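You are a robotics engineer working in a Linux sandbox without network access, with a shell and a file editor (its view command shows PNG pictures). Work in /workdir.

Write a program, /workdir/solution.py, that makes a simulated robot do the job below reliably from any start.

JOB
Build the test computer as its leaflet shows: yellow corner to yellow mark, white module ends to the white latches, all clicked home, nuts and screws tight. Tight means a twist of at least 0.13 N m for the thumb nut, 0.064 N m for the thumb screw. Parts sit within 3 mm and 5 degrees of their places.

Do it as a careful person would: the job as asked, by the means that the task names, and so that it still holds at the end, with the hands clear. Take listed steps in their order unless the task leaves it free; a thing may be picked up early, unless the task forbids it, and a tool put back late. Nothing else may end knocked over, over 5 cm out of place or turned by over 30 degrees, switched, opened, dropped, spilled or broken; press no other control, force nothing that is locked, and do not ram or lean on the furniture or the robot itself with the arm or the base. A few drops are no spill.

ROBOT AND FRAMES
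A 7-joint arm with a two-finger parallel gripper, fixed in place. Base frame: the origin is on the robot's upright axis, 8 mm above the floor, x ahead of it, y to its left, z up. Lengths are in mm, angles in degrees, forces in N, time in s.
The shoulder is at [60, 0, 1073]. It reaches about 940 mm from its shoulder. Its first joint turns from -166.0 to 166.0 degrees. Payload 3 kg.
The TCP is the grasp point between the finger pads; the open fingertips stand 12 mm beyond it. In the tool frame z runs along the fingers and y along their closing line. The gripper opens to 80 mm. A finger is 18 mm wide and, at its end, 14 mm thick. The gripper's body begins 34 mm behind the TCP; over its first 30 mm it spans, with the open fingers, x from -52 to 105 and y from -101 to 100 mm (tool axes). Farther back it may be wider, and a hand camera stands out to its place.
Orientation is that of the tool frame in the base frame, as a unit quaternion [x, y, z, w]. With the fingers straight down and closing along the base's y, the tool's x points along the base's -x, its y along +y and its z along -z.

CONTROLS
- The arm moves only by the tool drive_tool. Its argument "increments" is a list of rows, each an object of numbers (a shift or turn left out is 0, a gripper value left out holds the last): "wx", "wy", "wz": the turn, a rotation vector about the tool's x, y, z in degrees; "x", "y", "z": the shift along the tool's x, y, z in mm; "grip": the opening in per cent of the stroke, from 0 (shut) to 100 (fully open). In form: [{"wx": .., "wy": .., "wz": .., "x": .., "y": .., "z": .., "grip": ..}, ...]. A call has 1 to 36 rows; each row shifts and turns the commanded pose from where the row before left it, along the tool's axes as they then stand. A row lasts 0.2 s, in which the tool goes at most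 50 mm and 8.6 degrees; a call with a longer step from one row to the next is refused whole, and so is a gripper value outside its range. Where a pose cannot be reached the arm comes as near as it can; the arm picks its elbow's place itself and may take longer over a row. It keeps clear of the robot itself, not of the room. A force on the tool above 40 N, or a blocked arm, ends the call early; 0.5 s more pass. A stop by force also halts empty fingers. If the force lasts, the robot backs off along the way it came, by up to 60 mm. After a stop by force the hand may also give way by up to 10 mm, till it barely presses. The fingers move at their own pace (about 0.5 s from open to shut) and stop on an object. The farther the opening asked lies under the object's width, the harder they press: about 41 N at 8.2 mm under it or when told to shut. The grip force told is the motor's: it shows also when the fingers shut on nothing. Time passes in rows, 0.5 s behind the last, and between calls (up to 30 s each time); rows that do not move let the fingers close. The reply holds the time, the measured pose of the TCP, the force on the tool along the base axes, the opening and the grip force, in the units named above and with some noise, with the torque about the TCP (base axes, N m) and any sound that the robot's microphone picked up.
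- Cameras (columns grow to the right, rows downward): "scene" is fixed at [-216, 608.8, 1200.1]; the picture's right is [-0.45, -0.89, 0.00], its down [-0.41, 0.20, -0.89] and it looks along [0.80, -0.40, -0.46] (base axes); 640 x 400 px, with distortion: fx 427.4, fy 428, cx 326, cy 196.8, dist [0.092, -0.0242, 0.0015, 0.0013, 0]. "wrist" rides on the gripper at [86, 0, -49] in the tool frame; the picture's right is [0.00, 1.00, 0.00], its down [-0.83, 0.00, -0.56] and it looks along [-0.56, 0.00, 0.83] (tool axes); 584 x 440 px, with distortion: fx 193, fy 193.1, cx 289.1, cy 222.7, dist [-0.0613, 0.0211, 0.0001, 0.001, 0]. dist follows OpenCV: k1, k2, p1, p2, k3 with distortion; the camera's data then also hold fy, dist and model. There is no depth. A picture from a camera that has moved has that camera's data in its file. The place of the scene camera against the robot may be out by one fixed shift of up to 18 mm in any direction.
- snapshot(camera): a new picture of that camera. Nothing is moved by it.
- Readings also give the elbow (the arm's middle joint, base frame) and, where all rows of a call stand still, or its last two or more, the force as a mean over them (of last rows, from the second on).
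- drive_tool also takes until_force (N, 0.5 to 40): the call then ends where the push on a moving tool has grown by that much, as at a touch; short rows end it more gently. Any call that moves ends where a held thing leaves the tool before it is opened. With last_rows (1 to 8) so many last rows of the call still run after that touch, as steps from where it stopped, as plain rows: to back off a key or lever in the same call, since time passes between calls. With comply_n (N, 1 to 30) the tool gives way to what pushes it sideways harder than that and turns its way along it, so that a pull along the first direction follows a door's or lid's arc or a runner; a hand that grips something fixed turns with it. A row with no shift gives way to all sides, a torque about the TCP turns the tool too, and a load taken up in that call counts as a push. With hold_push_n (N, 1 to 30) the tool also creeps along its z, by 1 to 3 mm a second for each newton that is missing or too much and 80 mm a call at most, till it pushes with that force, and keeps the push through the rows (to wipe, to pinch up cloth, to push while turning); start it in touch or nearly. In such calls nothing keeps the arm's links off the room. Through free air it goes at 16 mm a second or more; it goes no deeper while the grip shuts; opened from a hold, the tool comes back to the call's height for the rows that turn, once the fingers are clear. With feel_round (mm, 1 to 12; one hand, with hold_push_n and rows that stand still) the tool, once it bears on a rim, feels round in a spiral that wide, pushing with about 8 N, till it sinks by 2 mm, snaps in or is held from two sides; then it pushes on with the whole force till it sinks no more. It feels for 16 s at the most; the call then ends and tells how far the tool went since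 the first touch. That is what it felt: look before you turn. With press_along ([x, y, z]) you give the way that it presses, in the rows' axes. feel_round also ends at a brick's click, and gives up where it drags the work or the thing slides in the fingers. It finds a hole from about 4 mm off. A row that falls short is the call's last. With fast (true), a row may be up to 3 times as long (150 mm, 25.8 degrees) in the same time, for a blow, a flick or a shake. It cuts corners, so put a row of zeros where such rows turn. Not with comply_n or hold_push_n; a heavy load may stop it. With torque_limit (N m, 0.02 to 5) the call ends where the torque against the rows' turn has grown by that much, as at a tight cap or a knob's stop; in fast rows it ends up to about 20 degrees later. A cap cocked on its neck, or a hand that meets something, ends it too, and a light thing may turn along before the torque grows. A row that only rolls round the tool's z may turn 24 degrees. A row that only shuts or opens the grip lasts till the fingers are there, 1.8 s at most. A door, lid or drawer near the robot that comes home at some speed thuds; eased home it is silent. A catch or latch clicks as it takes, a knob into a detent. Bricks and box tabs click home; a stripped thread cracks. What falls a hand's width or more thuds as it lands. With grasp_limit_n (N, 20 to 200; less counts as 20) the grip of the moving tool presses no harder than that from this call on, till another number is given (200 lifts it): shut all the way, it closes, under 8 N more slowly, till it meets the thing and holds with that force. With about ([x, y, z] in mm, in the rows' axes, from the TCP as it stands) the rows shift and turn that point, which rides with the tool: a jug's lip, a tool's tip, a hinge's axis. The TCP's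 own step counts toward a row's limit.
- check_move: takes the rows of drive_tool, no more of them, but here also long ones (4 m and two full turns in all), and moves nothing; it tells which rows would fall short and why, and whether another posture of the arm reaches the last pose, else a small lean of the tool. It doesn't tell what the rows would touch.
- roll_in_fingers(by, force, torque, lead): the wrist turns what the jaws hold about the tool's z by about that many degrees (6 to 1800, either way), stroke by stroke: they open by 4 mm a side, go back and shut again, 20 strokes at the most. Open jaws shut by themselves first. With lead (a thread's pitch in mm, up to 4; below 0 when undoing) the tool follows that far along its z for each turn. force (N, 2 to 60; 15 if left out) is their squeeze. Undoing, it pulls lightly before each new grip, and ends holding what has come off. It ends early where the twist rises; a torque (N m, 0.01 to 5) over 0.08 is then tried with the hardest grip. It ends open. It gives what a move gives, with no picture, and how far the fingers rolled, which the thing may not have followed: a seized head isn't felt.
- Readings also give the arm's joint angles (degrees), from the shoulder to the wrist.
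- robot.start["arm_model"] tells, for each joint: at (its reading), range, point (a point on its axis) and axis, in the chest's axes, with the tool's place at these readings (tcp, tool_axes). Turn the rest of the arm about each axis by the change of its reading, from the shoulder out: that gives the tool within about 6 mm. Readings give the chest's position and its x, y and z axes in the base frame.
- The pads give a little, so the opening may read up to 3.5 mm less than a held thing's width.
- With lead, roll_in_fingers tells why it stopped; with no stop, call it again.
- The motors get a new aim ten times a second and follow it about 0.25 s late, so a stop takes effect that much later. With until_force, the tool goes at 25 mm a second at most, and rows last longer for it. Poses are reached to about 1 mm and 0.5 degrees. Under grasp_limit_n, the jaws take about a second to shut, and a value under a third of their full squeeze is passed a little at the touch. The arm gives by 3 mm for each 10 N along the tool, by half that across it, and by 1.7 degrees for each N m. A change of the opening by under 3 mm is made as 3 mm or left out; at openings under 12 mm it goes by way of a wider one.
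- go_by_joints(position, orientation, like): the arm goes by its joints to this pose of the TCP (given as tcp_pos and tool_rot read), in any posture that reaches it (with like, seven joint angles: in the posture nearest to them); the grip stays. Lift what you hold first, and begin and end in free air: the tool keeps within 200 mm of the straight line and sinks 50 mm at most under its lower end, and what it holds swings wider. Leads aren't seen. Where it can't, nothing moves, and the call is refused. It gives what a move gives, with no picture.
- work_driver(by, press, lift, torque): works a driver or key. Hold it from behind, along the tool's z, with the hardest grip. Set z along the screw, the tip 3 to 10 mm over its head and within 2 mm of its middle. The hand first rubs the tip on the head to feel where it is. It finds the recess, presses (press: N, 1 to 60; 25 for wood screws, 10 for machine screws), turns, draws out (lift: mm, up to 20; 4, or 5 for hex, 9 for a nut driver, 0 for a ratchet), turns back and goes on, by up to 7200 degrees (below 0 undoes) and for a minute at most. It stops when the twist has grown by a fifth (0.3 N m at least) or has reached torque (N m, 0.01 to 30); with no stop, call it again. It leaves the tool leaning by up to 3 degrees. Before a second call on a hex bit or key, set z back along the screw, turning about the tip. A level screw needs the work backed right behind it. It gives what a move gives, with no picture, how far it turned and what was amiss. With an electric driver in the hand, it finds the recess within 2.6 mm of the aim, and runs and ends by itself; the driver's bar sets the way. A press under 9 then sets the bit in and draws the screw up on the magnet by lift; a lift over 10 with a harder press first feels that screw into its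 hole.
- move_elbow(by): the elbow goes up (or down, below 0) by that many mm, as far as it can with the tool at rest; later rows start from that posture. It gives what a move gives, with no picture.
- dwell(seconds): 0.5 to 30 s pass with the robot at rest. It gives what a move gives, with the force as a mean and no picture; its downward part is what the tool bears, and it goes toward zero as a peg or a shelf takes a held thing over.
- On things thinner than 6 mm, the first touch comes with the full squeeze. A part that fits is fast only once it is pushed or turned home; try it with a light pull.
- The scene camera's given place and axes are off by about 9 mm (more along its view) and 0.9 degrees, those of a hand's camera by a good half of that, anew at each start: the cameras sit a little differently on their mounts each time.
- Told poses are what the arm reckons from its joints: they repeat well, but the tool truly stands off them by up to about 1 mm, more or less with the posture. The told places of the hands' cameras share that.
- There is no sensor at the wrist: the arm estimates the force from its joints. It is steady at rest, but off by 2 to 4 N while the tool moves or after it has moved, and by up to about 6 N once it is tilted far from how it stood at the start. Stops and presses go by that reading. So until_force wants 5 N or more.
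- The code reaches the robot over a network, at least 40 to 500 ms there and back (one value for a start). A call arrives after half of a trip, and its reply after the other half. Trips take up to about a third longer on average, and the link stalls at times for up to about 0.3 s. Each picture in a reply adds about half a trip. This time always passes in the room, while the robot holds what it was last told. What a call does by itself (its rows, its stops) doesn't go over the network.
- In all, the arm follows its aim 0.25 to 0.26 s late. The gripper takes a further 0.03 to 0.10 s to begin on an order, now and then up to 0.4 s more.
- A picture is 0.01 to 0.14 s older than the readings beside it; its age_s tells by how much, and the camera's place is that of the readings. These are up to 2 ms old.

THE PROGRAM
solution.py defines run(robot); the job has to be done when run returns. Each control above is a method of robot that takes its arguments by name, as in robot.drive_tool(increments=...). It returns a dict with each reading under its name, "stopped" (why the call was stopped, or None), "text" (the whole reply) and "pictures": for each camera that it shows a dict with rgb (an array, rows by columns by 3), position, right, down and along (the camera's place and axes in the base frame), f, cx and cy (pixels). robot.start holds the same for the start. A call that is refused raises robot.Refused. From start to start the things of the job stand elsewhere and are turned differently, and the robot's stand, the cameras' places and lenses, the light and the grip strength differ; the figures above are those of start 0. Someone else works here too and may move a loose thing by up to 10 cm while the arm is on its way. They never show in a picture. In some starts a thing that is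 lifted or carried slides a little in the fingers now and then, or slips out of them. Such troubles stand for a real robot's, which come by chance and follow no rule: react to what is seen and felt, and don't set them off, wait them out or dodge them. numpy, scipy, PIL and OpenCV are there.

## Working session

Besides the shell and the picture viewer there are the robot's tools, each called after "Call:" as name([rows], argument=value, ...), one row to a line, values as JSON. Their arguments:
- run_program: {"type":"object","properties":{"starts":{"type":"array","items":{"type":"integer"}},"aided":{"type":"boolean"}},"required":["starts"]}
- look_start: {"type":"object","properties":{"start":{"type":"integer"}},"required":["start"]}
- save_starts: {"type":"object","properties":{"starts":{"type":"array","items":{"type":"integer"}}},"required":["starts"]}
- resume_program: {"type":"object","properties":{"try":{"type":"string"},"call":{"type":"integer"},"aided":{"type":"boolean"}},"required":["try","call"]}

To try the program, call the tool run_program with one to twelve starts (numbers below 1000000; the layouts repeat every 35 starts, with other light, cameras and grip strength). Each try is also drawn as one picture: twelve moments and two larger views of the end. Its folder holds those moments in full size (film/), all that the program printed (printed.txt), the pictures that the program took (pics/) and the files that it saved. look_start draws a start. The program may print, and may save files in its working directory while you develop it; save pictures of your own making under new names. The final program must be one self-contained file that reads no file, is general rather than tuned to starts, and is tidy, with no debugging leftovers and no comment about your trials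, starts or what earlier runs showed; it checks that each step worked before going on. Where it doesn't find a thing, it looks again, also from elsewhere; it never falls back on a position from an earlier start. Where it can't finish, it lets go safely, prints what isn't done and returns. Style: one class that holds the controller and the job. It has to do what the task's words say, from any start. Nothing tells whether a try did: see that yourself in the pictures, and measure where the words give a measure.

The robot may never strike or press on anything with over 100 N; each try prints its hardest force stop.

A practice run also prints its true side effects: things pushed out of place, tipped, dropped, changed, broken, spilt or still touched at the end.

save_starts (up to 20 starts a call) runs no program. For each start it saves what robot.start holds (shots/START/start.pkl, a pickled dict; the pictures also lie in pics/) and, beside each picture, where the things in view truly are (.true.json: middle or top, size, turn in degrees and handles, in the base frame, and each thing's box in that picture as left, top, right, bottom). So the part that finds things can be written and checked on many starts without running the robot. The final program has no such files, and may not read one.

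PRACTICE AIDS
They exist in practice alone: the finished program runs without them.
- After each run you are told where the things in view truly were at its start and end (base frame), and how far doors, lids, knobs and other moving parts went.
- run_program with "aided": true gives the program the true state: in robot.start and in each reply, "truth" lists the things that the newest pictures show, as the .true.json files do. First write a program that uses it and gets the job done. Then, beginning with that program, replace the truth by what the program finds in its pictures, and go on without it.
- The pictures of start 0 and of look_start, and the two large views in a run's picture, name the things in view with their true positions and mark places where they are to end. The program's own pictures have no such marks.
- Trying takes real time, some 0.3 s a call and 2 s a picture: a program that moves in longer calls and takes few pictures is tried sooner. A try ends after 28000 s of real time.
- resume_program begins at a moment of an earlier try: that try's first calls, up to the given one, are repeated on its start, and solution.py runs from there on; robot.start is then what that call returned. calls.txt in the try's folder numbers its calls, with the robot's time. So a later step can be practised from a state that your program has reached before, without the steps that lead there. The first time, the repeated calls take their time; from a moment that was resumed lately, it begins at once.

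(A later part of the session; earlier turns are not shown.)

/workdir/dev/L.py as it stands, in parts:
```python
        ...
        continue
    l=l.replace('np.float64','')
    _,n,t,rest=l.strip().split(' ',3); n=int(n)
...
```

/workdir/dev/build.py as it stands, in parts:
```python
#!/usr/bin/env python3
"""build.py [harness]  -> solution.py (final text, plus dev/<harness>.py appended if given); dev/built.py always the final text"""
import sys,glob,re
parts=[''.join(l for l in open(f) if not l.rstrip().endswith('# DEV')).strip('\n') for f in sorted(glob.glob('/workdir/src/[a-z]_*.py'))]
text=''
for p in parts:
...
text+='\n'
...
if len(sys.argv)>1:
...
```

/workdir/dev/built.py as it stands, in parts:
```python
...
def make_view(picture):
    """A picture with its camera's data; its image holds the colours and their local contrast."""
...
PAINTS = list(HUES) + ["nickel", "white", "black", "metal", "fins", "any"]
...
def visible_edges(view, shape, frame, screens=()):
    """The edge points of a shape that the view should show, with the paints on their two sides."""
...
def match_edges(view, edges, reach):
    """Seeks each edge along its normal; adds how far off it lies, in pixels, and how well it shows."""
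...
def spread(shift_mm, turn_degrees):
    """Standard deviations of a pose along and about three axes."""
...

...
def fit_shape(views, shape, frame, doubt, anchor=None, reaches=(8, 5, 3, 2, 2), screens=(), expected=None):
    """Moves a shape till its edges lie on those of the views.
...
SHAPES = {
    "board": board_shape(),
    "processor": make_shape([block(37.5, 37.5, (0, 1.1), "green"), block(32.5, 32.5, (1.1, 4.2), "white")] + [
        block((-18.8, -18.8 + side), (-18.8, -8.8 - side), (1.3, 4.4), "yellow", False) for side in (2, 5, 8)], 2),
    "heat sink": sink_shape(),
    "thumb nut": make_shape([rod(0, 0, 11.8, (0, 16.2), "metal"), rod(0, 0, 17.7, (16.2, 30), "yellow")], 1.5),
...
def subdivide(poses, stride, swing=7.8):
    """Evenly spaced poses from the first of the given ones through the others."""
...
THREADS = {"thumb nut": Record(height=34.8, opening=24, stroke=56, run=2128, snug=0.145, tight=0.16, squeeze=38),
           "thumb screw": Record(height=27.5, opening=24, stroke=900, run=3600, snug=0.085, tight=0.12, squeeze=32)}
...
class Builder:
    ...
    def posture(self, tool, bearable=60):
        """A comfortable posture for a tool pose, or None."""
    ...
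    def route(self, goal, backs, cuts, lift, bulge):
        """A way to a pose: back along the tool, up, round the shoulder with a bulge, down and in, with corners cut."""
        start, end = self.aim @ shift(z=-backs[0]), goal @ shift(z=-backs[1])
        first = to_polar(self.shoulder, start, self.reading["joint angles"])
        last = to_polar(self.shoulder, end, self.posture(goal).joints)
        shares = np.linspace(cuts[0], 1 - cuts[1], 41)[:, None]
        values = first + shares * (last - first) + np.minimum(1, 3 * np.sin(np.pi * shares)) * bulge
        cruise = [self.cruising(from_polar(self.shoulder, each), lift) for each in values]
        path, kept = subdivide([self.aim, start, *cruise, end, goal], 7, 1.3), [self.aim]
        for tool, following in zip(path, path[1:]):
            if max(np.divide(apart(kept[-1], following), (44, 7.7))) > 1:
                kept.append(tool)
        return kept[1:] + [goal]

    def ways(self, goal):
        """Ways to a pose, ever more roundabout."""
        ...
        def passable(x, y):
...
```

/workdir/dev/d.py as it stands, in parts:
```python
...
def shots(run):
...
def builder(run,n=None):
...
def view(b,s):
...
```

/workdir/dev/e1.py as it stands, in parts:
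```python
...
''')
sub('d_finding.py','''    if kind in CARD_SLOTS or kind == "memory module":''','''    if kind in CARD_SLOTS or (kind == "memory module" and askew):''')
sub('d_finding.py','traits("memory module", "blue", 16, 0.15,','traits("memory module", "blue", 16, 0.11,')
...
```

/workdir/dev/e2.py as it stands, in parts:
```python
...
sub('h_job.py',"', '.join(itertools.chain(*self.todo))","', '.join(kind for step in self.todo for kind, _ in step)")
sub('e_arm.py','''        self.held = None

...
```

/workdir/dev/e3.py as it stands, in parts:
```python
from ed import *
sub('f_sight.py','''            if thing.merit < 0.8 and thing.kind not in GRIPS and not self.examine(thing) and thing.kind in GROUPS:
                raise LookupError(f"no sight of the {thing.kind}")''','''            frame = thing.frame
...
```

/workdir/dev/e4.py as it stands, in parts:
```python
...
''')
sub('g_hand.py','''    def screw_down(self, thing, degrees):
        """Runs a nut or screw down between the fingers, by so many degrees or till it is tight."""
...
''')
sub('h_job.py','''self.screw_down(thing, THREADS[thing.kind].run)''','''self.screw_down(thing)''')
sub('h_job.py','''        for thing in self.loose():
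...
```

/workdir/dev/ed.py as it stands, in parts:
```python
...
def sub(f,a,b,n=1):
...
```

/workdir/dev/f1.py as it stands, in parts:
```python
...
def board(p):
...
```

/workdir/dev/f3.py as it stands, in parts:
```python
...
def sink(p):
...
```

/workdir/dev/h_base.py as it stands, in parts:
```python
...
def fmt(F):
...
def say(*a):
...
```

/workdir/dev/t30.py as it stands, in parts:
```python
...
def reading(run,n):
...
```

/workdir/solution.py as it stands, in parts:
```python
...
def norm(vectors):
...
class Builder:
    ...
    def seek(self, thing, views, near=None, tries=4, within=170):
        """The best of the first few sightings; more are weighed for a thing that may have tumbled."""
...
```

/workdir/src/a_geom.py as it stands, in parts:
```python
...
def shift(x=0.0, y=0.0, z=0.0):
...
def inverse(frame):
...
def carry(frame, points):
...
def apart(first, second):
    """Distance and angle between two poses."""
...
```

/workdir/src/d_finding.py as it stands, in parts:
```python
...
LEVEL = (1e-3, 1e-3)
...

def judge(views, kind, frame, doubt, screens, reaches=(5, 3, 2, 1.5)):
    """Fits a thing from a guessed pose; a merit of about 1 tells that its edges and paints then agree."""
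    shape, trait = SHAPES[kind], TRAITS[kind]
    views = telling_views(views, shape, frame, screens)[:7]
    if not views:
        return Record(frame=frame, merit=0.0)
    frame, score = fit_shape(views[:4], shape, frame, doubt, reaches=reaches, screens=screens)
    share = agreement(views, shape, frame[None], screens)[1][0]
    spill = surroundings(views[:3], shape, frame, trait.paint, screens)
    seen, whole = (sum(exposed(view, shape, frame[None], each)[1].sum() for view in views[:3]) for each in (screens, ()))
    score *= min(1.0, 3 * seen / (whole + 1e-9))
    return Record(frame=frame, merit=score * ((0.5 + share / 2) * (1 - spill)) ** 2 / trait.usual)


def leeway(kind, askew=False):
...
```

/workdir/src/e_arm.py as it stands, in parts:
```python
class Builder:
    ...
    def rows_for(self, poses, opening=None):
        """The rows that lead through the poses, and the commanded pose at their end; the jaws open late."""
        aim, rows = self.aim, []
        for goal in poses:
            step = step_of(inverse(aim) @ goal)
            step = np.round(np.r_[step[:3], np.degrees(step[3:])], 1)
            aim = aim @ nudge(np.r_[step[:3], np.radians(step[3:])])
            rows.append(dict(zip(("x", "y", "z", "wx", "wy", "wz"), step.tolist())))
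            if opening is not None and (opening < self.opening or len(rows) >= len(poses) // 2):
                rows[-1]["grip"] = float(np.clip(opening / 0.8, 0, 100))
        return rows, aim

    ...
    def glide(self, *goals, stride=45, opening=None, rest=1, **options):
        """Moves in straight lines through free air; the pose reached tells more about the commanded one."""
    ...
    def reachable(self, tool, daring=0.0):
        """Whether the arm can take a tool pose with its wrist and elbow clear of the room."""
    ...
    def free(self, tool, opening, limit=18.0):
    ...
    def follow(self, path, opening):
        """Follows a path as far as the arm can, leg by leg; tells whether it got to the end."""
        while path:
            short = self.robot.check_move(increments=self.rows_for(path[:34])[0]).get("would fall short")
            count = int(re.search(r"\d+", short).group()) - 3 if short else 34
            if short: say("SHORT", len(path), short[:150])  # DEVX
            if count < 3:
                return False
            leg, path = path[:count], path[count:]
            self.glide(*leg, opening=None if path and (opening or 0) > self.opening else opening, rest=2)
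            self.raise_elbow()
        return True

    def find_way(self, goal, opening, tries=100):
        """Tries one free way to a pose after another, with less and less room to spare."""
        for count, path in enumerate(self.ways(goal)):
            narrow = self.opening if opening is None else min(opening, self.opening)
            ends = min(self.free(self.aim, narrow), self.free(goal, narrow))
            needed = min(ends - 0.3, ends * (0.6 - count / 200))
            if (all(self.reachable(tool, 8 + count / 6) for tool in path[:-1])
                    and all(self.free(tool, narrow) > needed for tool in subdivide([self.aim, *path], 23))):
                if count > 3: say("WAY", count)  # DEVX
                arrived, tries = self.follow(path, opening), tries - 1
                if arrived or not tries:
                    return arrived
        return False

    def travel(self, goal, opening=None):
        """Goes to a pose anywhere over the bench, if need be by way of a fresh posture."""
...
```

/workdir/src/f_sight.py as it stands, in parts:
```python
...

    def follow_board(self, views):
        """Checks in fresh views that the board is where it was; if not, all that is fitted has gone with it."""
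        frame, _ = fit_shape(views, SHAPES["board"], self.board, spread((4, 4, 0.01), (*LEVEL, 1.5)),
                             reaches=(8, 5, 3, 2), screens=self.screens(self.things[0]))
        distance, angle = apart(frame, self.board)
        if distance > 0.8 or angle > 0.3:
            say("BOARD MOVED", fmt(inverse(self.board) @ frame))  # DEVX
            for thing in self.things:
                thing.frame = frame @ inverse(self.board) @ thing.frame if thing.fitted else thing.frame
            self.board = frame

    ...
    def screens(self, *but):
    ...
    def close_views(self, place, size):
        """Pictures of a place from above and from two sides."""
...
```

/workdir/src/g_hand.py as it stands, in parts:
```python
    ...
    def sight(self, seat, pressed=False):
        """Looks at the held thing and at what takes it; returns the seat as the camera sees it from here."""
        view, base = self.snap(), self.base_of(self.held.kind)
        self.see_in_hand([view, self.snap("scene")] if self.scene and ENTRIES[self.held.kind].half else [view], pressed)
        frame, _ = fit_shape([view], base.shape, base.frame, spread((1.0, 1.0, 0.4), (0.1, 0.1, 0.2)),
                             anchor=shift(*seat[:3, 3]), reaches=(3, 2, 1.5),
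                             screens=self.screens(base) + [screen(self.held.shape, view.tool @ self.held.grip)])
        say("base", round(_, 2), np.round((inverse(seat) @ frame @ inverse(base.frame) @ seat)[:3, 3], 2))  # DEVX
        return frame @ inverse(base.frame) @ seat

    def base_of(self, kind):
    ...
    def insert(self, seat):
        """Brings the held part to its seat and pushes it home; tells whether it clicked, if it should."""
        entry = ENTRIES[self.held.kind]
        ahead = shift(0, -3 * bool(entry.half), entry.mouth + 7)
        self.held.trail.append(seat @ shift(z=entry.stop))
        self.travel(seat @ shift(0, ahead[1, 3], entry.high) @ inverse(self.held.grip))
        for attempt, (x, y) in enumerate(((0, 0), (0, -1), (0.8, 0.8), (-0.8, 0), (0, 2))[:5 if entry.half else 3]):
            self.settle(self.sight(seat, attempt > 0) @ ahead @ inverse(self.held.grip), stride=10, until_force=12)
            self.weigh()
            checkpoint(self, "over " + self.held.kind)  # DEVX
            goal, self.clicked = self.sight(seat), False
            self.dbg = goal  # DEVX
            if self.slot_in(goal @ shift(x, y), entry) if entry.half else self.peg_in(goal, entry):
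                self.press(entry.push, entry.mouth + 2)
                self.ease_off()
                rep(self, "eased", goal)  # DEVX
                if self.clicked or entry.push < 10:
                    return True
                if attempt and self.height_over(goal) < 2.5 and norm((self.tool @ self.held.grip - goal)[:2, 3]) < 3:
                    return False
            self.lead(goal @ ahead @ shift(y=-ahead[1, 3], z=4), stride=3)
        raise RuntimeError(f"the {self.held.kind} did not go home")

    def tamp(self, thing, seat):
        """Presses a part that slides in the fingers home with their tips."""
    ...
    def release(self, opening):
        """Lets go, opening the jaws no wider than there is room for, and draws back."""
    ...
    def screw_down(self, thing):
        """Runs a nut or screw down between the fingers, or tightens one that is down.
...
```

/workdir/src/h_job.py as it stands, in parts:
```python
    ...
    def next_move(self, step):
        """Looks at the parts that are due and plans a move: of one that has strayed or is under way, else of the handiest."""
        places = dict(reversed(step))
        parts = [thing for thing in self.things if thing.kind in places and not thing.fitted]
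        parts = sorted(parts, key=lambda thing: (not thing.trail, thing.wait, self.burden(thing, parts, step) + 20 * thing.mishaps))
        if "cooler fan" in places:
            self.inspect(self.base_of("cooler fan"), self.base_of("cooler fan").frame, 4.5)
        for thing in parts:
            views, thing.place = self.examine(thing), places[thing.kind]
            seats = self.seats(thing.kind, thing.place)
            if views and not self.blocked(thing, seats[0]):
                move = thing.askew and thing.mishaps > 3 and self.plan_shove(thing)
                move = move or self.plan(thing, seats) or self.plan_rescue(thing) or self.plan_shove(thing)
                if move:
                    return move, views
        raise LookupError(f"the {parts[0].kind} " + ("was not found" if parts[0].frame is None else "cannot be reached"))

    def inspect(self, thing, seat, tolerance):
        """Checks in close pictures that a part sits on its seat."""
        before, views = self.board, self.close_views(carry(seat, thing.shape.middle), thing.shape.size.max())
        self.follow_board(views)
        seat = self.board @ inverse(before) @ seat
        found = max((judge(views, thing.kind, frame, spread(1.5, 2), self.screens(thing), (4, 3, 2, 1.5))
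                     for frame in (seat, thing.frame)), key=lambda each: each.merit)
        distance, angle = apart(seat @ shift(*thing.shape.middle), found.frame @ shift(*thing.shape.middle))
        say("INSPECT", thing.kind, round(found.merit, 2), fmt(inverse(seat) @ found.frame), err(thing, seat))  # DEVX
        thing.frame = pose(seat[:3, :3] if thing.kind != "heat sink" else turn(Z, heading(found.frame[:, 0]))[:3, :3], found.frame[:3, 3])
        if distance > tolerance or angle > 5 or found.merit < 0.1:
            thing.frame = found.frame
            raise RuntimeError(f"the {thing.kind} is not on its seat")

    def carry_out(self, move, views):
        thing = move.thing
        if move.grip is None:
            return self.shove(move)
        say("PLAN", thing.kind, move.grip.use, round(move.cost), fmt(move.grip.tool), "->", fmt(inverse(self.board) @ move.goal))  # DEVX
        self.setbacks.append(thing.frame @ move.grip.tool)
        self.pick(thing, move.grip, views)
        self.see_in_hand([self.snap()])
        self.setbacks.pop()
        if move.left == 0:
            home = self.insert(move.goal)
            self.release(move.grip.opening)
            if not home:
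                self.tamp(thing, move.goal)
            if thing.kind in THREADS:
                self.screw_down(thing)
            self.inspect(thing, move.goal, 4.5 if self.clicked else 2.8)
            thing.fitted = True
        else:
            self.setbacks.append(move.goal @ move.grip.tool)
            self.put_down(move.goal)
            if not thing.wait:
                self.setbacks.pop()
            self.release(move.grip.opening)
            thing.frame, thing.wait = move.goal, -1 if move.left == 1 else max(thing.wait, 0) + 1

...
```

```bash
cd /workdir; cp -r src bak/src_053; cd dev; cat ed.py; cat > e5.py <<'E'
from ed import sub
sub('e_arm.py','''"""The rows that lead through the poses, and the commanded pose at their end; the jaws open late."""''',
'''"""The rows that lead through the poses, and the commanded pose at their end; the jaws shut first or open last."""''')
sub('e_arm.py','''len(rows) >= len(poses) // 2):''','''len(rows) == len(poses)):''')
sub('e_arm.py','''            leg, path = path[:count], path[count:]
            self.glide(*leg, opening=None if path and (opening or 0) > self.opening else opening, rest=2)
''','''            leg, path = path[:count], path[count:]
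            if opening is not None and opening < self.opening - 3:
                self.glide(self.aim, *leg, opening=opening, rest=2)
            else:
                self.glide(*leg, opening=None if path else opening, rest=2)
''')
sub('e_arm.py','''self.rows_for(path[:34])[0])''','''self.rows_for(path[:33])[0])''')
sub('e_arm.py','''if short else 34''','''if short else 33''')
sub('e_arm.py','''    def find_way(self, goal, opening, tries=100):''','''    def passable(self, path, opening, needed):
        """Whether the hand keeps the room needed all along a path; tight stretches are checked in short steps."""
        due = 0
        for count, tool in enumerate([self.aim] + subdivide([self.aim, *path], 4, 1.3)):
            if count == due:
                room = self.free(tool, opening)
                if room <= needed:
                    return False
                due += int(room / 3.5) + 1 if needed > 0 else 6
        return True

    def find_way(self, goal, opening, tries=100):''')
sub('e_arm.py','''            if (all(self.reachable(tool, 8 + count / 6) for tool in path[:-1])
                    and all(self.free(tool, narrow) > needed for tool in subdivide([self.aim, *path], 23))):
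''','''            if all(self.reachable(tool, 8 + count / 6) for tool in path[:-1]) and self.passable(path, narrow, needed):
''')

sub('d_finding.py','''def judge(views, kind''','''def white_end(views, shape, frame, screens):
    """From 0 to 1, how clearly the views show the outline of a shape's white end."""
    found = [match_edges(view, visible_edges(view, shape, frame, screens), 1.5) for view in views]
    shown = np.concatenate([(edges.quality * np.exp(-0.5 * edges.offset ** 2))
                            [(edges.paints.min(0) == PAINTS.index("white")) & ~edges.crease] for edges in found])
    return (shown.sum() + 2) / (len(shown) + 6)


def judge(views, kind''')
sub('d_finding.py','''    score *= min(1.0, 3 * seen / (whole + 1e-9))
''','''    score *= min(1.0, 3 * seen / (whole + 1e-9))
    if kind == "memory module":
        score *= 0.5 + white_end(views[:4], shape, frame, screens)
''')

sub('f_sight.py','''    def follow_board(self, views):
        """Checks in fresh views that the board is where it was; if not, all that is fitted has gone with it."""
        frame, _ = fit_shape(views, SHAPES["board"], self.board, spread((4, 4, 0.01), (*LEVEL, 1.5)),
                             reaches=(8, 5, 3, 2), screens=self.screens(self.things[0]))
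        distance, angle = apart(frame, self.board)
        if distance > 0.8 or angle > 0.3:
''','''    def follow_board(self, views, least=0.8):
        """Checks in fresh views that the board is where it was; if not, all that is fitted has gone with it."""
        def fit(guess, scale, reaches):
            return fit_shape(views, SHAPES["board"], guess, spread((4 * scale, 4 * scale, 0.01), (*LEVEL, 1.5 * scale)),
                             reaches=reaches + (8, 5, 3, 2), screens=self.screens(self.things[0]))

        frame, score = fit(self.board, 1, ())
        if score < 0.2:
            guesses = [self.board @ shift(x, y) for x, y in itertools.product(range(-48, 49, 16), repeat=2)]
            far, better = max((fit(guess, 3, (20, 12)) for guess in guesses), key=lambda each: each[1])
            say("BOARD SOUGHT", round(score, 2), round(better, 2), fmt(inverse(self.board) @ far))  # DEVX
            frame = far if better > max(0.2, 1.8 * score) else self.board
        distance, angle = apart(frame, self.board)
        if distance > least or angle > 0.4 * least:
''')
sub('g_hand.py','''        frame, _ = fit_shape([view], base.shape, base.frame, spread((1.0, 1.0, 0.4), (0.1, 0.1, 0.2)),
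''','''        self.follow_board([view], 5.0)
        seat = self.board @ seat
        frame, _ = fit_shape([view], base.shape, base.frame, spread((1.0, 1.0, 0.4), (0.1, 0.1, 0.2)),
''')
sub('g_hand.py','''"""Looks at the held thing and at what takes it; returns the seat as the camera sees it from here."""''',
 '''"""Looks at the held thing and at its seat on the board; returns where the camera sees that from here."""''')
sub('g_hand.py','''        """Brings the held part to its seat and pushes it home; tells whether it clicked, if it should."""''',
'''        """Brings the held part to its seat on the board and pushes it home; tells whether it clicked, if it should."""''')
sub('g_hand.py','''        self.held.trail.append(seat @ shift(z=entry.stop))
        self.travel(seat @ shift''','''        self.held.trail.append(self.board @ seat @ shift(z=entry.stop))
        self.travel(self.board @ seat @ shift''')
sub('h_job.py','''            home = self.insert(move.goal)
            self.release(move.grip.opening)
            if not home:
                self.tamp(thing, move.goal)
            if thing.kind in THREADS:
                self.screw_down(thing)
            self.inspect(thing, move.goal, 4.5 if self.clicked else 2.8)
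''','''            home = self.insert(seat)
            self.release(move.grip.opening)
            if not home:
                self.tamp(thing, self.board @ seat)
            if thing.kind in THREADS:
                self.screw_down(thing)
            self.inspect(thing, seat, 4.5 if self.clicked else 2.8)
''')
sub('h_job.py','''        if move.left == 0:
''','''        if move.left == 0:
            seat = inverse(self.board) @ move.goal
''')
sub('h_job.py','''        """Checks in close pictures that a part sits on its seat."""
        before, views = self.board, self.close_views(carry(seat, thing.shape.middle), thing.shape.size.max())
        self.follow_board(views)
        seat = self.board @ inverse(before) @ seat
''','''        """Checks in close pictures that a part sits on its seat on the board."""
        views = self.close_views(carry(self.board @ seat, thing.shape.middle), thing.shape.size.max())
        self.follow_board(views)
        seat = self.board @ seat
''')
sub('h_job.py','''            self.inspect(self.base_of("cooler fan"), self.base_of("cooler fan").frame, 4.5)
''','''            sink = self.base_of("cooler fan")
            self.inspect(sink, inverse(self.board) @ sink.frame, 4.5)
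''')
E
python3 e5.py; cd ..; python3 dev/build.py; grep -n "insert(\|inspect(\|sight(" src/*.py dev/h_*.py | grep -v in_sight; grep -n "def between" -A10 src/a_geom.py;  grep -n "def apart" -A8 src/a_geom.py
```

```text
import re
def sub(f,a,b,n=1):
    p='/workdir/'+(f if '/' in f else 'src/'+f); s=open(p).read()
    assert s.count(a)>=1,(f,a[:60]); assert n==0 or s.count(a)==n,(f,a[:60],s.count(a))
    open(p,'w').write(s.replace(a,b))
def redef(f,name,text):
    """replace a def (module level or method) by text ('' removes it)"""
    p='/workdir/'+(f if '/' in f else 'src/'+f); L=open(p).read().split('\n')
    k=[i for i,l in enumerate(L) if re.match(r'(    )?def %s\('%name,l)]; assert len(k)==1,(f,name,k); i=k[0]
    ind=len(L[i])-len(L[i].lstrip()); j=i+1
    while j<len(L) and (not L[j].strip() or len(L[j])-len(L[j].lstrip())>ind): j+=1
    e=j
    while not L[e-1].strip(): e-=1
    L[i:(e if text else j)]=text.strip('\n').split('\n') if text else []
    open(p,'w').write('\n'.join(L).rstrip('\n')+'\n')
2462 lines
src/g_hand.py:51:    def sight(self, seat, pressed=False):
src/g_hand.py:151:    def insert(self, seat):
src/g_hand.py:158:            self.settle(self.sight(seat, attempt > 0) @ ahead @ inverse(self.held.grip), stride=10, until_force=12)
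src/g_hand.py:161:            goal, self.clicked = self.sight(seat), False
src/h_job.py:28:            self.inspect(sink, inverse(self.board) @ sink.frame, 4.5)
src/h_job.py:39:    def inspect(self, thing, seat, tolerance):
src/h_job.py:64:            home = self.insert(seat)
src/h_job.py:70:            self.inspect(thing, seat, 4.5 if self.clicked else 2.8)
dev/h_x1.py:5:        if m.grip.use == FIT: b.insert(m.goal, ENTRIES[t.kind])
dev/h_x2.py:3:    goal = b.sight(seat); b.dbg = goal
dev/h_x3.py:12:    b.travel(seat @ shift(0, 0, 45) @ inverse(t.grip)); goal = b.sight(seat)
dev/h_x3.py:13:    b.settle(goal @ shift(0, 0, 12) @ inverse(t.grip), stride=10); b.weigh(); goal = b.sight(seat); b.goal = goal; checkpoint(b, 'over screw')
71:def between(first, second, share):
72-    spin = step_of(inverse(first) @ second)[3:]
73-    return pose(first[:3, :3] @ cv2.Rodrigues(spin * share)[0],
74-                first[:3, 3] + share * (second[:3, 3] - first[:3, 3]))
75-
76-
77-def norm(vectors):
78-    return np.sqrt(np.einsum("...k,...k", vectors, vectors))
79-
80-
81-def unit(vectors):
65:def apart(first, second):
66-    """Distance and angle between two poses."""
67-    cosine = (np.sum(first[:3, :3] * second[:3, :3]) - 1) / 2
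68-    return norm(first[:3, 3] - second[:3, 3]), np.degrees(np.arccos(np.clip(cosine, -1, 1)))
69-
70-
71-def between(first, second, share):
72-    spin = step_of(inverse(first) @ second)[3:]
73-    return pose(first[:3, :3] @ cv2.Rodrigues(spin * share)[0],
```

```bash
cd /workdir/dev; export OMP_NUM_THREADS=1 OPENBLAS_NUM_THREADS=1; cat > t94.py <<'E'
from d import *
import re,os,built
said=[]
built.say=lambda *a:said.append(a)
runs=[os.path.basename(x) for p in sys.argv[1:] for x in sorted(glob.glob('/workdir/runs/%s*'%p))]
for r in runs:
    L=[l for l in open(f'/workdir/runs/{r}/log.txt') if re.match(r'# \d+ t=\d+ (base|INSPECT) ',l)]
    S=shots(r); sc=[];ds=[]; si=[]
    for l in L:
        n=int(l.split()[1]); b=builder(r,n); ins='INSPECT' in l
        W=[s for s in S if s['n']<=n and s['cam']=='wrist'][-3 if ins else -1:]
        V=[view(b,s) for s in W]; said.clear(); t=time.time()
        f,s=fit_shape(V,SHAPES['board'],b.board,spread((4,4,.01),(*LEVEL,1.5)),reaches=(8,5,3,2),screens=b.screens(b.things[0]))
        (si if ins else sc).append(s); ds.append(apart(f,b.board))
        b.follow_board(V,0.8 if ins else 5.0)
        if said: print('  ',r,n,ins,W[-1]['held'] and str(W[-1]['held'])[:20],said,round(time.time()-t,1))
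    print(r,len(L),np.round(np.percentile(sc,(0,10,50)),2),np.round(np.percentile(si,(0,10,50)),2),np.round(np.max(ds,0),1),flush=True)
E
(timeout 500 python3 t94.py 053_start250 053_start246 053_start248 053_start251 053_start253 > /tmp/o1 2>&1 &  timeout 500 python3 t94.py 048 > /tmp/o2 2>&1; wait); cat /tmp/o1 /tmp/o2 | sed 's/np.float64//g' | cut -c1-220
```

```text
053_start250 60 [0.07 0.08 0.3 ] [0.27 0.34 0.42] [2.1 0.6]
053_start246 49 [0.26 0.3  0.4 ] [0.26 0.31 0.42] [0.7 0.2]
053_start248 49 [0.16 0.25 0.34] [0.26 0.3  0.36] [2.1 0.4]
053_start251 52 [0.2  0.25 0.37] [0.3  0.33 0.42] [1.  0.2]
053_start253 51 [0.24 0.28 0.35] [0.29 0.32 0.36] [1.4 0.4]
048_start245 51 [0.24 0.28 0.36] [0.31 0.33 0.38] [1.1 0.2]
048_start247 55 [0.12 0.21 0.26] [0.26 0.27 0.29] [1.4 0.2]
048_start249 49 [0.13 0.31 0.36] [0.3  0.33 0.42] [1.  0.5]
048_start252 49 [0.21 0.23 0.28] [0.26 0.27 0.3 ] [2.6 0.6]
048_start259 49 [0.22 0.27 0.35] [0.32 0.33 0.38] [0.6 0.2]
048_start268 49 [0.24 0.27 0.36] [0.32 0.32 0.38] [1.6 0.3]
048_start271 51 [0.25 0.28 0.37] [0.31 0.33 0.39] [1.4 0.4]
048_start275 49 [0.19 0.29 0.37] [0.32 0.34 0.43] [1.2 0.3]
048_start277 49 [0.13 0.25 0.32] [0.28 0.29 0.34] [0.9 0.2]
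048_start279 49 [0.19 0.27 0.38] [0.31 0.32 0.42] [0.8 0.2]
```

```bash
cd /workdir/dev; export OMP_NUM_THREADS=1 OPENBLAS_NUM_THREADS=1; python3 - <<'E'
s=open('t94.py').read()
s=s.replace("        b.follow_board(V,0.8 if ins else 5.0)\n","        if s>=0.2: continue\n        B=b.board; b.follow_board(V,0.8 if ins else 5.0); said.append((round(s,2),fmt(inverse(B)@b.board)))\n")
open('t94.py','w').write(s)
E
(timeout 500 python3 t94.py 053_start250 053_start248 > /tmp/o1 2>&1 &  timeout 500 python3 t94.py 048_start24 048_start27 > /tmp/o2 2>&1; wait); cat /tmp/o1 /tmp/o2 | sed 's/np.float64//g' | cut -c1-150
```

```text
   053_start250 1384 False ('thumb screw', arra [((0.09), '[20.7 -4.9 -0. ] ypr [ 1.5 -0.   0. ]')] 1.9
   053_start250 1388 False ('thumb screw', arra [((0.11), '[21.5 -3.6 -0. ] ypr [ 1.9 -0.   0. ]')] 1.8
   053_start250 1511 False ('thumb screw', arra [((0.07), '[21.2 -4.2 -0. ] ypr [ 1.8 -0.   0. ]')] 1.9
   053_start250 1514 False ('thumb screw', arra [((0.1), '[21.7 -3.7 -0. ] ypr [ 1.9 -0.   0. ]')] 1.8
   053_start250 1875 False ('thumb screw', arra [((0.08), '[21.6 -3.8 -0. ] ypr [ 1.9 -0.   0. ]')] 2.1
   053_start250 1878 False ('thumb screw', arra [((0.08), '[21.4 -4.1 -0. ] ypr [ 1.9 -0.   0. ]')] 1.9
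   053_start250 2316 False ('thumb screw', arra [((0.09), '[21.6 -3.9 -0. ] ypr [ 1.9 -0.   0. ]')] 2.0
   053_start250 2319 False ('thumb screw', arra [((0.09), '[21.5 -3.9 -0. ] ypr [ 1.9 -0.   0. ]')] 1.9
   053_start250 2405 False ('thumb screw', arra [((0.09), '[21.3 -4.1 -0. ] ypr [ 1.9 -0.   0. ]')] 2.0
   053_start250 2408 False ('thumb screw', arra [((0.08), '[21.3 -3.9 -0. ] ypr [ 1.9 -0.   0. ]')] 2.1
   053_start250 2493 False ('thumb screw', arra [((0.08), '[21.3 -4.1 -0. ] ypr [ 1.9 -0.   0. ]')] 2.1
   053_start250 2496 False ('thumb screw', arra [((0.09), '[21.7 -3.7 -0. ] ypr [ 1.9 -0.   0. ]')] 2.1
   053_start250 2648 False ('thumb screw', arra [((0.08), '[20.5 -4.8 -0. ] ypr [ 1.6 -0.   0. ]')] 2.1
   053_start250 2651 False ('thumb screw', arra [((0.1), '[21.6 -3.8 -0. ] ypr [ 1.9 -0.   0. ]')] 1.9
053_start250 60 [0.07 0.08 0.3 ] [0.27 0.34 0.42] [2.1 0.6]
   053_start248 375 False ('thumb nut', array( [((0.16), '[0. 0. 0.] ypr [0. 0. 0.]')] 2.3
053_start248 49 [0.16 0.25 0.34] [0.26 0.3  0.36] [2.1 0.4]
048_start245 51 [0.24 0.28 0.36] [0.31 0.33 0.38] [1.1 0.2]
   048_start247 1067 False ('network card', arr [((0.17), '[0. 0. 0.] ypr [0. 0. 0.]')] 2.8
   048_start247 1071 False ('network card', arr [((0.12), '[0. 0. 0.] ypr [0. 0. 0.]')] 2.2
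048_start247 55 [0.12 0.21 0.26] [0.26 0.27 0.29] [1.4 0.2]
   048_start249 871 False ('network card', arr [((0.13), '[0. 0. 0.] ypr [0. 0. 0.]')] 2.0
048_start249 49 [0.13 0.31 0.36] [0.3  0.33 0.42] [1.  0.5]
048_start271 51 [0.25 0.28 0.37] [0.31 0.33 0.39] [1.4 0.4]
   048_start275 969 False ('network card', arr [((0.19), '[0. 0. 0.] ypr [0. 0. 0.]')] 1.8
048_start275 49 [0.19 0.29 0.37] [0.32 0.34 0.43] [1.2 0.3]
   048_start277 903 False ('network card', arr [((0.13), '[0. 0. 0.] ypr [0. 0. 0.]')] 1.9
048_start277 49 [0.13 0.25 0.32] [0.28 0.29 0.34] [0.9 0.2]
   048_start279 822 False ('graphics card', ar [((0.19), '[0. 0. 0.] ypr [0. 0. 0.]')] 2.1
048_start279 49 [0.19 0.27 0.38] [0.31 0.32 0.42] [0.8 0.2]
```

```bash
cd /workdir/dev; export OMP_NUM_THREADS=1 OPENBLAS_NUM_THREADS=1; cat > t95.py <<'E'
from d import *
import re,os
runs=[os.path.basename(x) for p in sys.argv[1:] for x in sorted(glob.glob('/workdir/runs/%s*'%p))]
def tryway(b,goal,op):
    res={}
    ends = min(b.free(b.aim, op), b.free(goal, op))
    for count,path in enumerate(b.ways(goal)):
        needed = min(ends - 0.3, ends * (0.6 - count / 200))
        if not all(b.reachable(t, 8 + count / 6) for t in path[:-1]): continue
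        for k,ok in (('old',lambda:all(b.free(t, op) > needed for t in subdivide([b.aim, *path], 23))),('new',lambda:b.passable(path,op,needed))):
            if k not in res and ok():
                T=subdivide([b.aim,*path],3); far=[t for t in T if min(apart(t,b.aim)[0],apart(t,goal)[0])>25]
                res[k]=(count,round(float(min([b.free(t,op) for t in far]+[18])),1) if ends<17 else 18)
        if len(res)==2: break
    return round(float(ends),1),res
for r in runs:
    S=[s for s in shots(r) if s['cam']=='wrist']; N=0
    for l in open(f'/workdir/runs/{r}/log.txt'):
        m=re.match(r'# (\d+) t=\d+ (hover|CHECKPOINT move done|base)',l)
        if not m: continue
        n=int(m[1]); b=builder(r,n); i=max(k for k,s in enumerate(S) if s['n']<=n)
        tool=lambda s: make_view({**s['pic'],'rgb':np.zeros((440,584,3),np.uint8)}).told@inverse(b.mount)
        if m[2]=='base': continue
        if m[2]=='hover': b.aim=tool(S[i-1]); goal=tool(S[i]); op=S[i]['opening']
        elif i+1<len(S): goal=tool(S[i+1]); op=b.opening
        else: continue
        p=b.posture(b.aim)
        if not p or not b.posture(goal): continue
        b.reading=dict(b.reading); b.reading['joint angles']=p.joints; b.held=None
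        t=time.time(); e,res=tryway(b,goal,op); N+=1
        if len(res)<2 or res['old']!=res['new'] or res['new'][1]<7: print('  ',r,n,m[2][:5],e,res,round(time.time()-t,1),flush=True)
    print(r,N,flush=True)
E
(timeout 500 python3 t95.py 053 > /tmp/o1 2>&1 &  timeout 500 python3 t95.py 048 > /tmp/o2 2>&1; wait); cat /tmp/o1 /tmp/o2 | cut -c1-150
```

```text
/workdir/dev/built.py:107: RuntimeWarning: divide by zero encountered in scalar divide
  gains=np.float32(0.55 / 200 / np.median(smooth)),
053_start246 42
053_start248 50
   053_start250 1363 CHECK 5.7 {'old': (0, 1.2), 'new': (1, 18.0)} 0.2
053_start250 86
053_start251 52
053_start253 50
053_start254 48
053_start255 42
   053_start256 148 hover -5.8 {'old': (0, 0.7), 'new': (0, 0.7)} 0.1
053_start256 43
053_start257 54
053_start258 62
/workdir/dev/built.py:107: RuntimeWarning: divide by zero encountered in scalar divide
  gains=np.float32(0.55 / 200 / np.median(smooth)),
048_start245 40
048_start247 48
048_start249 46
048_start252 50
048_start259 50
   048_start268 929 CHECK 7.5 {'old': (3, 5.0), 'new': (3, 5.0)} 0.4
048_start268 45
048_start271 41
048_start275 52
048_start277 44
048_start279 44
```

```bash
cd /workdir/dev; export OMP_NUM_THREADS=1 OPENBLAS_NUM_THREADS=1; cat > t96.py <<'E'
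from d import *
for r,cp,ns,pos in (('053_start250',662,(662,674),(253.3,92.6,-16)),('053_start258',699,(699,711),(274.6,30.2,-16)),('053_start258',1133,(1133,1143),(249,30.2,-16))):
    b=builder(r,cp); S=[s for s in shots(r) if ns[0]<s['n']<ns[1]]; V=[view(b,s) for s in S]
    th=min((t for t in b.things if t.kind=='memory module'),key=lambda t:norm((inverse(b.board)@t.frame)[:2,3]-pos[:2]))
    t=time.time(); f=b.seek(th,V[:3],carry(th.frame,th.shape.middle),within=120)
    print(r,th.askew,fmt(inverse(b.board)@th.frame),round(f.merit,2),fmt(inverse(b.board)@f.frame),time.time()-t)
E
python3 t96.py; cd ..; python3 dev/build.py final; grep -n "DEV\|say(\|checkpoint\|rep(\|dbg" solution.py; python3 -m pyflakes solution.py 2>&1 | head; awk 'length>132' solution.py | wc -l
```

```text
053_start250 True [253.6  93.1  -6.1] ypr [-1.5  0.1  0. ] 0.92 [256.1  92.2 -15.8] ypr [-1.3 -3.8 -0.1] 4.241572141647339
053_start258 True [274.9  30.5  -6.5] ypr [ 0.6 -0.1  0.1] 0.77 [275.1  30.4 -16.2] ypr [ 0.7 -0.3  0. ] 4.158092260360718
053_start258 False [251.1  29.5 -21.8] ypr [ 1.3  0.  -0. ] 1.5 [251.1  29.6 -21.8] ypr [ 1.3  0.  -0. ] 0.11266970634460449
2431 lines
python3.13: No module named pyflakes
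3
```

Call:
run_program(starts=[285,293])

```text
start 285: the program ran to its end; ended at 2768 s after 1299 calls; force stops 0; side effects: none; picture: runs/054_start285/film.png
truly, at the start (base frame, mm): processor middle [560.0, -115.0, 764.0], turned -64.0 degrees; heat sink middle [915.0, -41.0, 770.0], turned 59.0 degrees; thumb nut middle [620.0, -150.0, 758.0], turned -89.0 degrees; thumb nut middle [593.0, -270.0, 758.0], turned 110.0 degrees; cooler fan middle [776.0, -193.0, 757.0], turned 62.0 degrees; long memory module middle [698.0, 36.0, 774.0], turned -57.0 degrees; long memory module middle [713.0, 14.0, 774.0], turned -57.0 degrees; long memory module middle [727.0, -8.0, 774.0], turned -57.0 degrees; long memory module middle [741.0, -30.0, 774.0], turned -57.0 degrees; graphics card middle [433.0, 397.0, 790.0], turned -56.0 degrees; network card middle [417.0, 332.0, 761.0], turned 124.0 degrees; sound card middle [316.0, 463.0, 762.0], turned 124.0 degrees; thumb screw middle [347.0, 107.0, 756.0], turned -58.0 degrees; thumb screw middle [318.0, 367.0, 756.0], turned -123.0 degrees; thumb screw middle [234.0, 265.0, 756.0], turned 86.0 degrees; boot stick middle [580.0, -209.0, 776.0], turned -54.0 degrees
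truly, at the end (base frame, mm): heat sink middle [532.0, 101.0, 799.0], turned -55.0 degrees; thumb nut middle [576.0, 130.0, 801.0], turned -23.0 degrees; thumb nut middle [490.0, 71.0, 801.0], turned -122.0 degrees; cooler fan middle [532.0, 101.0, 823.0], turned 124.0 degrees; long memory module middle [498.0, 152.0, 793.0], turned -56.0 degrees; long memory module middle [568.0, 50.0, 793.0], turned -56.0 degrees; long memory module middle [486.0, 170.0, 793.0], turned -56.0 degrees; long memory module middle [581.0, 31.0, 793.0], turned -56.0 degrees; graphics card middle [521.0, 233.0, 809.0], turned -56.0 degrees; network card middle [508.0, 270.0, 808.0], turned -55.0 degrees; sound card middle [482.0, 300.0, 808.0], turned -55.0 degrees; thumb screw middle [585.0, 273.0, 848.0], turned -6.0 degrees; thumb screw middle [540.0, 339.0, 848.0], turned -4.0 degrees; thumb screw middle [562.0, 306.0, 848.0], turned -6.0 degrees; boot stick middle [455.0, 47.0, 798.0], turned 125.0 degrees; mainboard test frame middle [514.0, 154.0, 795.0], turned -56.0 degrees

start 293: the program ran to its end; ended at 2723 s after 1244 calls; force stops 0; side effects: none; picture: runs/054_start293/film.png
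truly, at the start (base frame, mm): processor middle [614.0, -59.0, 760.0], turned -80.0 degrees; heat sink middle [858.0, -47.0, 766.0], turned -59.0 degrees; thumb nut middle [758.0, -117.0, 754.0], turned -115.0 degrees; thumb nut middle [858.0, 157.0, 754.0], turned 102.0 degrees; cooler fan middle [794.0, -177.0, 753.0], turned 149.0 degrees; long memory module middle [717.0, 64.0, 770.0], turned -54.0 degrees; long memory module middle [732.0, 43.0, 770.0], turned -54.0 degrees; long memory module middle [747.0, 22.0, 770.0], turned -54.0 degrees; long memory module middle [763.0, 1.0, 770.0], turned -54.0 degrees; graphics card middle [500.0, 480.0, 786.0], turned -55.0 degrees; network card middle [483.0, 523.0, 785.0], turned -55.0 degrees; sound card middle [588.0, 665.0, 751.0], turned 135.0 degrees; thumb screw middle [364.0, 443.0, 752.0], turned 153.0 degrees; thumb screw middle [418.0, 157.0, 752.0], turned -97.0 degrees; thumb screw middle [407.0, 368.0, 752.0], turned -26.0 degrees; boot stick middle [663.0, -104.0, 772.0], turned -52.0 degrees
truly, at the end (base frame, mm): heat sink middle [591.0, 180.0, 795.0], turned -54.0 degrees; thumb nut middle [548.0, 151.0, 797.0], turned 120.0 degrees; thumb nut middle [633.0, 211.0, 797.0], turned 49.0 degrees; cooler fan middle [591.0, 180.0, 819.0], turned -54.0 degrees; long memory module middle [542.0, 249.0, 789.0], turned -54.0 degrees; long memory module middle [639.0, 113.0, 789.0], turned -54.0 degrees; long memory module middle [627.0, 131.0, 789.0], turned -54.0 degrees; long memory module middle [554.0, 231.0, 789.0], turned -54.0 degrees; graphics card middle [575.0, 312.0, 805.0], turned -55.0 degrees; network card middle [562.0, 349.0, 804.0], turned -54.0 degrees; sound card middle [536.0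, 379.0, 804.0], turned -55.0 degrees; thumb screw middle [615.0, 387.0, 844.0], turned -39.0 degrees; thumb screw middle [639.0, 354.0, 844.0], turned -70.0 degrees; thumb screw middle [592.0, 419.0, 844.0], turned -46.0 degrees; boot stick middle [513.0, 126.0, 794.0], turned -55.0 degrees; mainboard test frame middle [570.0, 234.0, 791.0], turned -54.0 degrees
truly, parts that move: mailer right inner wall turns from 90 (shut) to 0 (open) degrees: -0 at the start, -0 to -0 on the way, -0 at the end; mailer right front ear turns from 90 (shut) to 0 (open) degrees: -0 at the start, -0 to -0 on the way, -0 at the end
```

View /workdir/runs/054_start285/film.png

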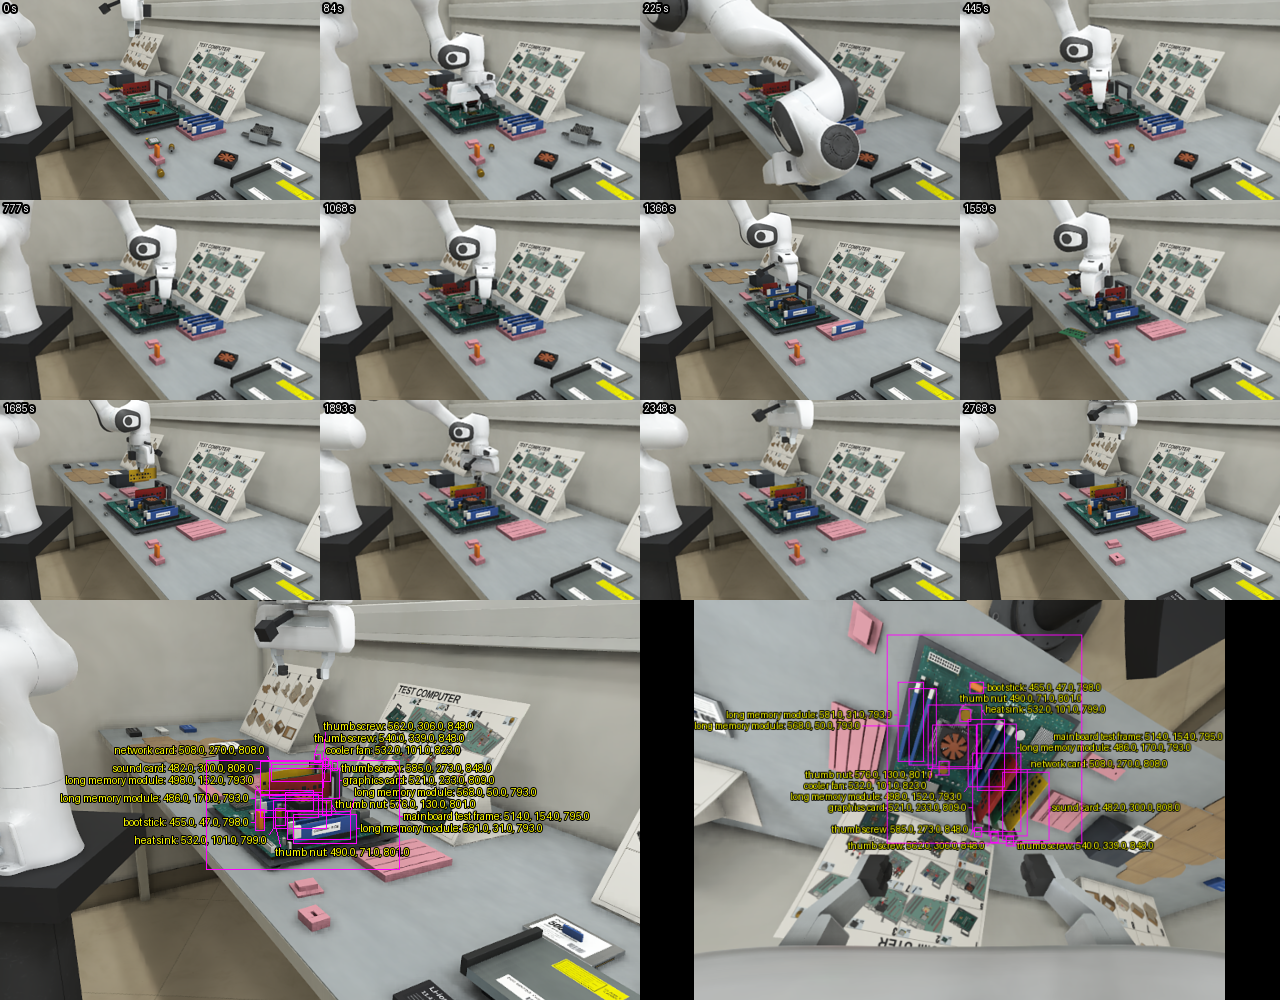

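```bash
cd /workdir; cp solution.py bak/solution_054.py; for d in runs/054_*; do echo $d; ls $d; cat $d/printed.txt; grep -c . $d/calls.txt; done; grep roll_in runs/054_start285/calls.txt | cut -c1-250 | head -20
```

```text
runs/054_start285
calls.txt
film
film.png
pics
printed.txt
solution.py
1299
runs/054_start293
calls.txt
film
film.png
pics
printed.txt
solution.py
1244
205 270.1 s roll_in_fingers
207 278.3 s roll_in_fingers
209 286.5 s roll_in_fingers
211 294.7 s roll_in_fingers
213 303.3 s roll_in_fingers
215 311.5 s roll_in_fingers
217 319.8 s roll_in_fingers
219 328.0 s roll_in_fingers
221 336.2 s roll_in_fingers
223 344.8 s roll_in_fingers
225 353.0 s roll_in_fingers
227 361.7 s roll_in_fingers
229 370.3 s roll_in_fingers
231 378.5 s roll_in_fingers
233 386.8 s roll_in_fingers
235 395.4 s roll_in_fingers
237 403.6 s roll_in_fingers
239 411.9 s roll_in_fingers
241 420.1 s roll_in_fingers
243 428.3 s roll_in_fingers
```

```bash
ps aux --sort=-%cpu 2>/dev/null | head -4 | cut -c1-160; df -h /workdir | tail -1
```

```text
USER       PID %CPU %MEM    VSZ   RSS TTY      STAT START   TIME COMMAND
root        51  1.1  0.0      0     0 ?        S    Jan03  21:23 [kswapd0]
root         1  0.5  0.3  69160 15476 ?        S<Ll Jan03   9:59 /process_api --firecracker-init --addr 0.0.0.0:2024 --max-ws-buffer-size 32768 --block-local-co
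/dev/vda        252G   27G   55G  34% /
```

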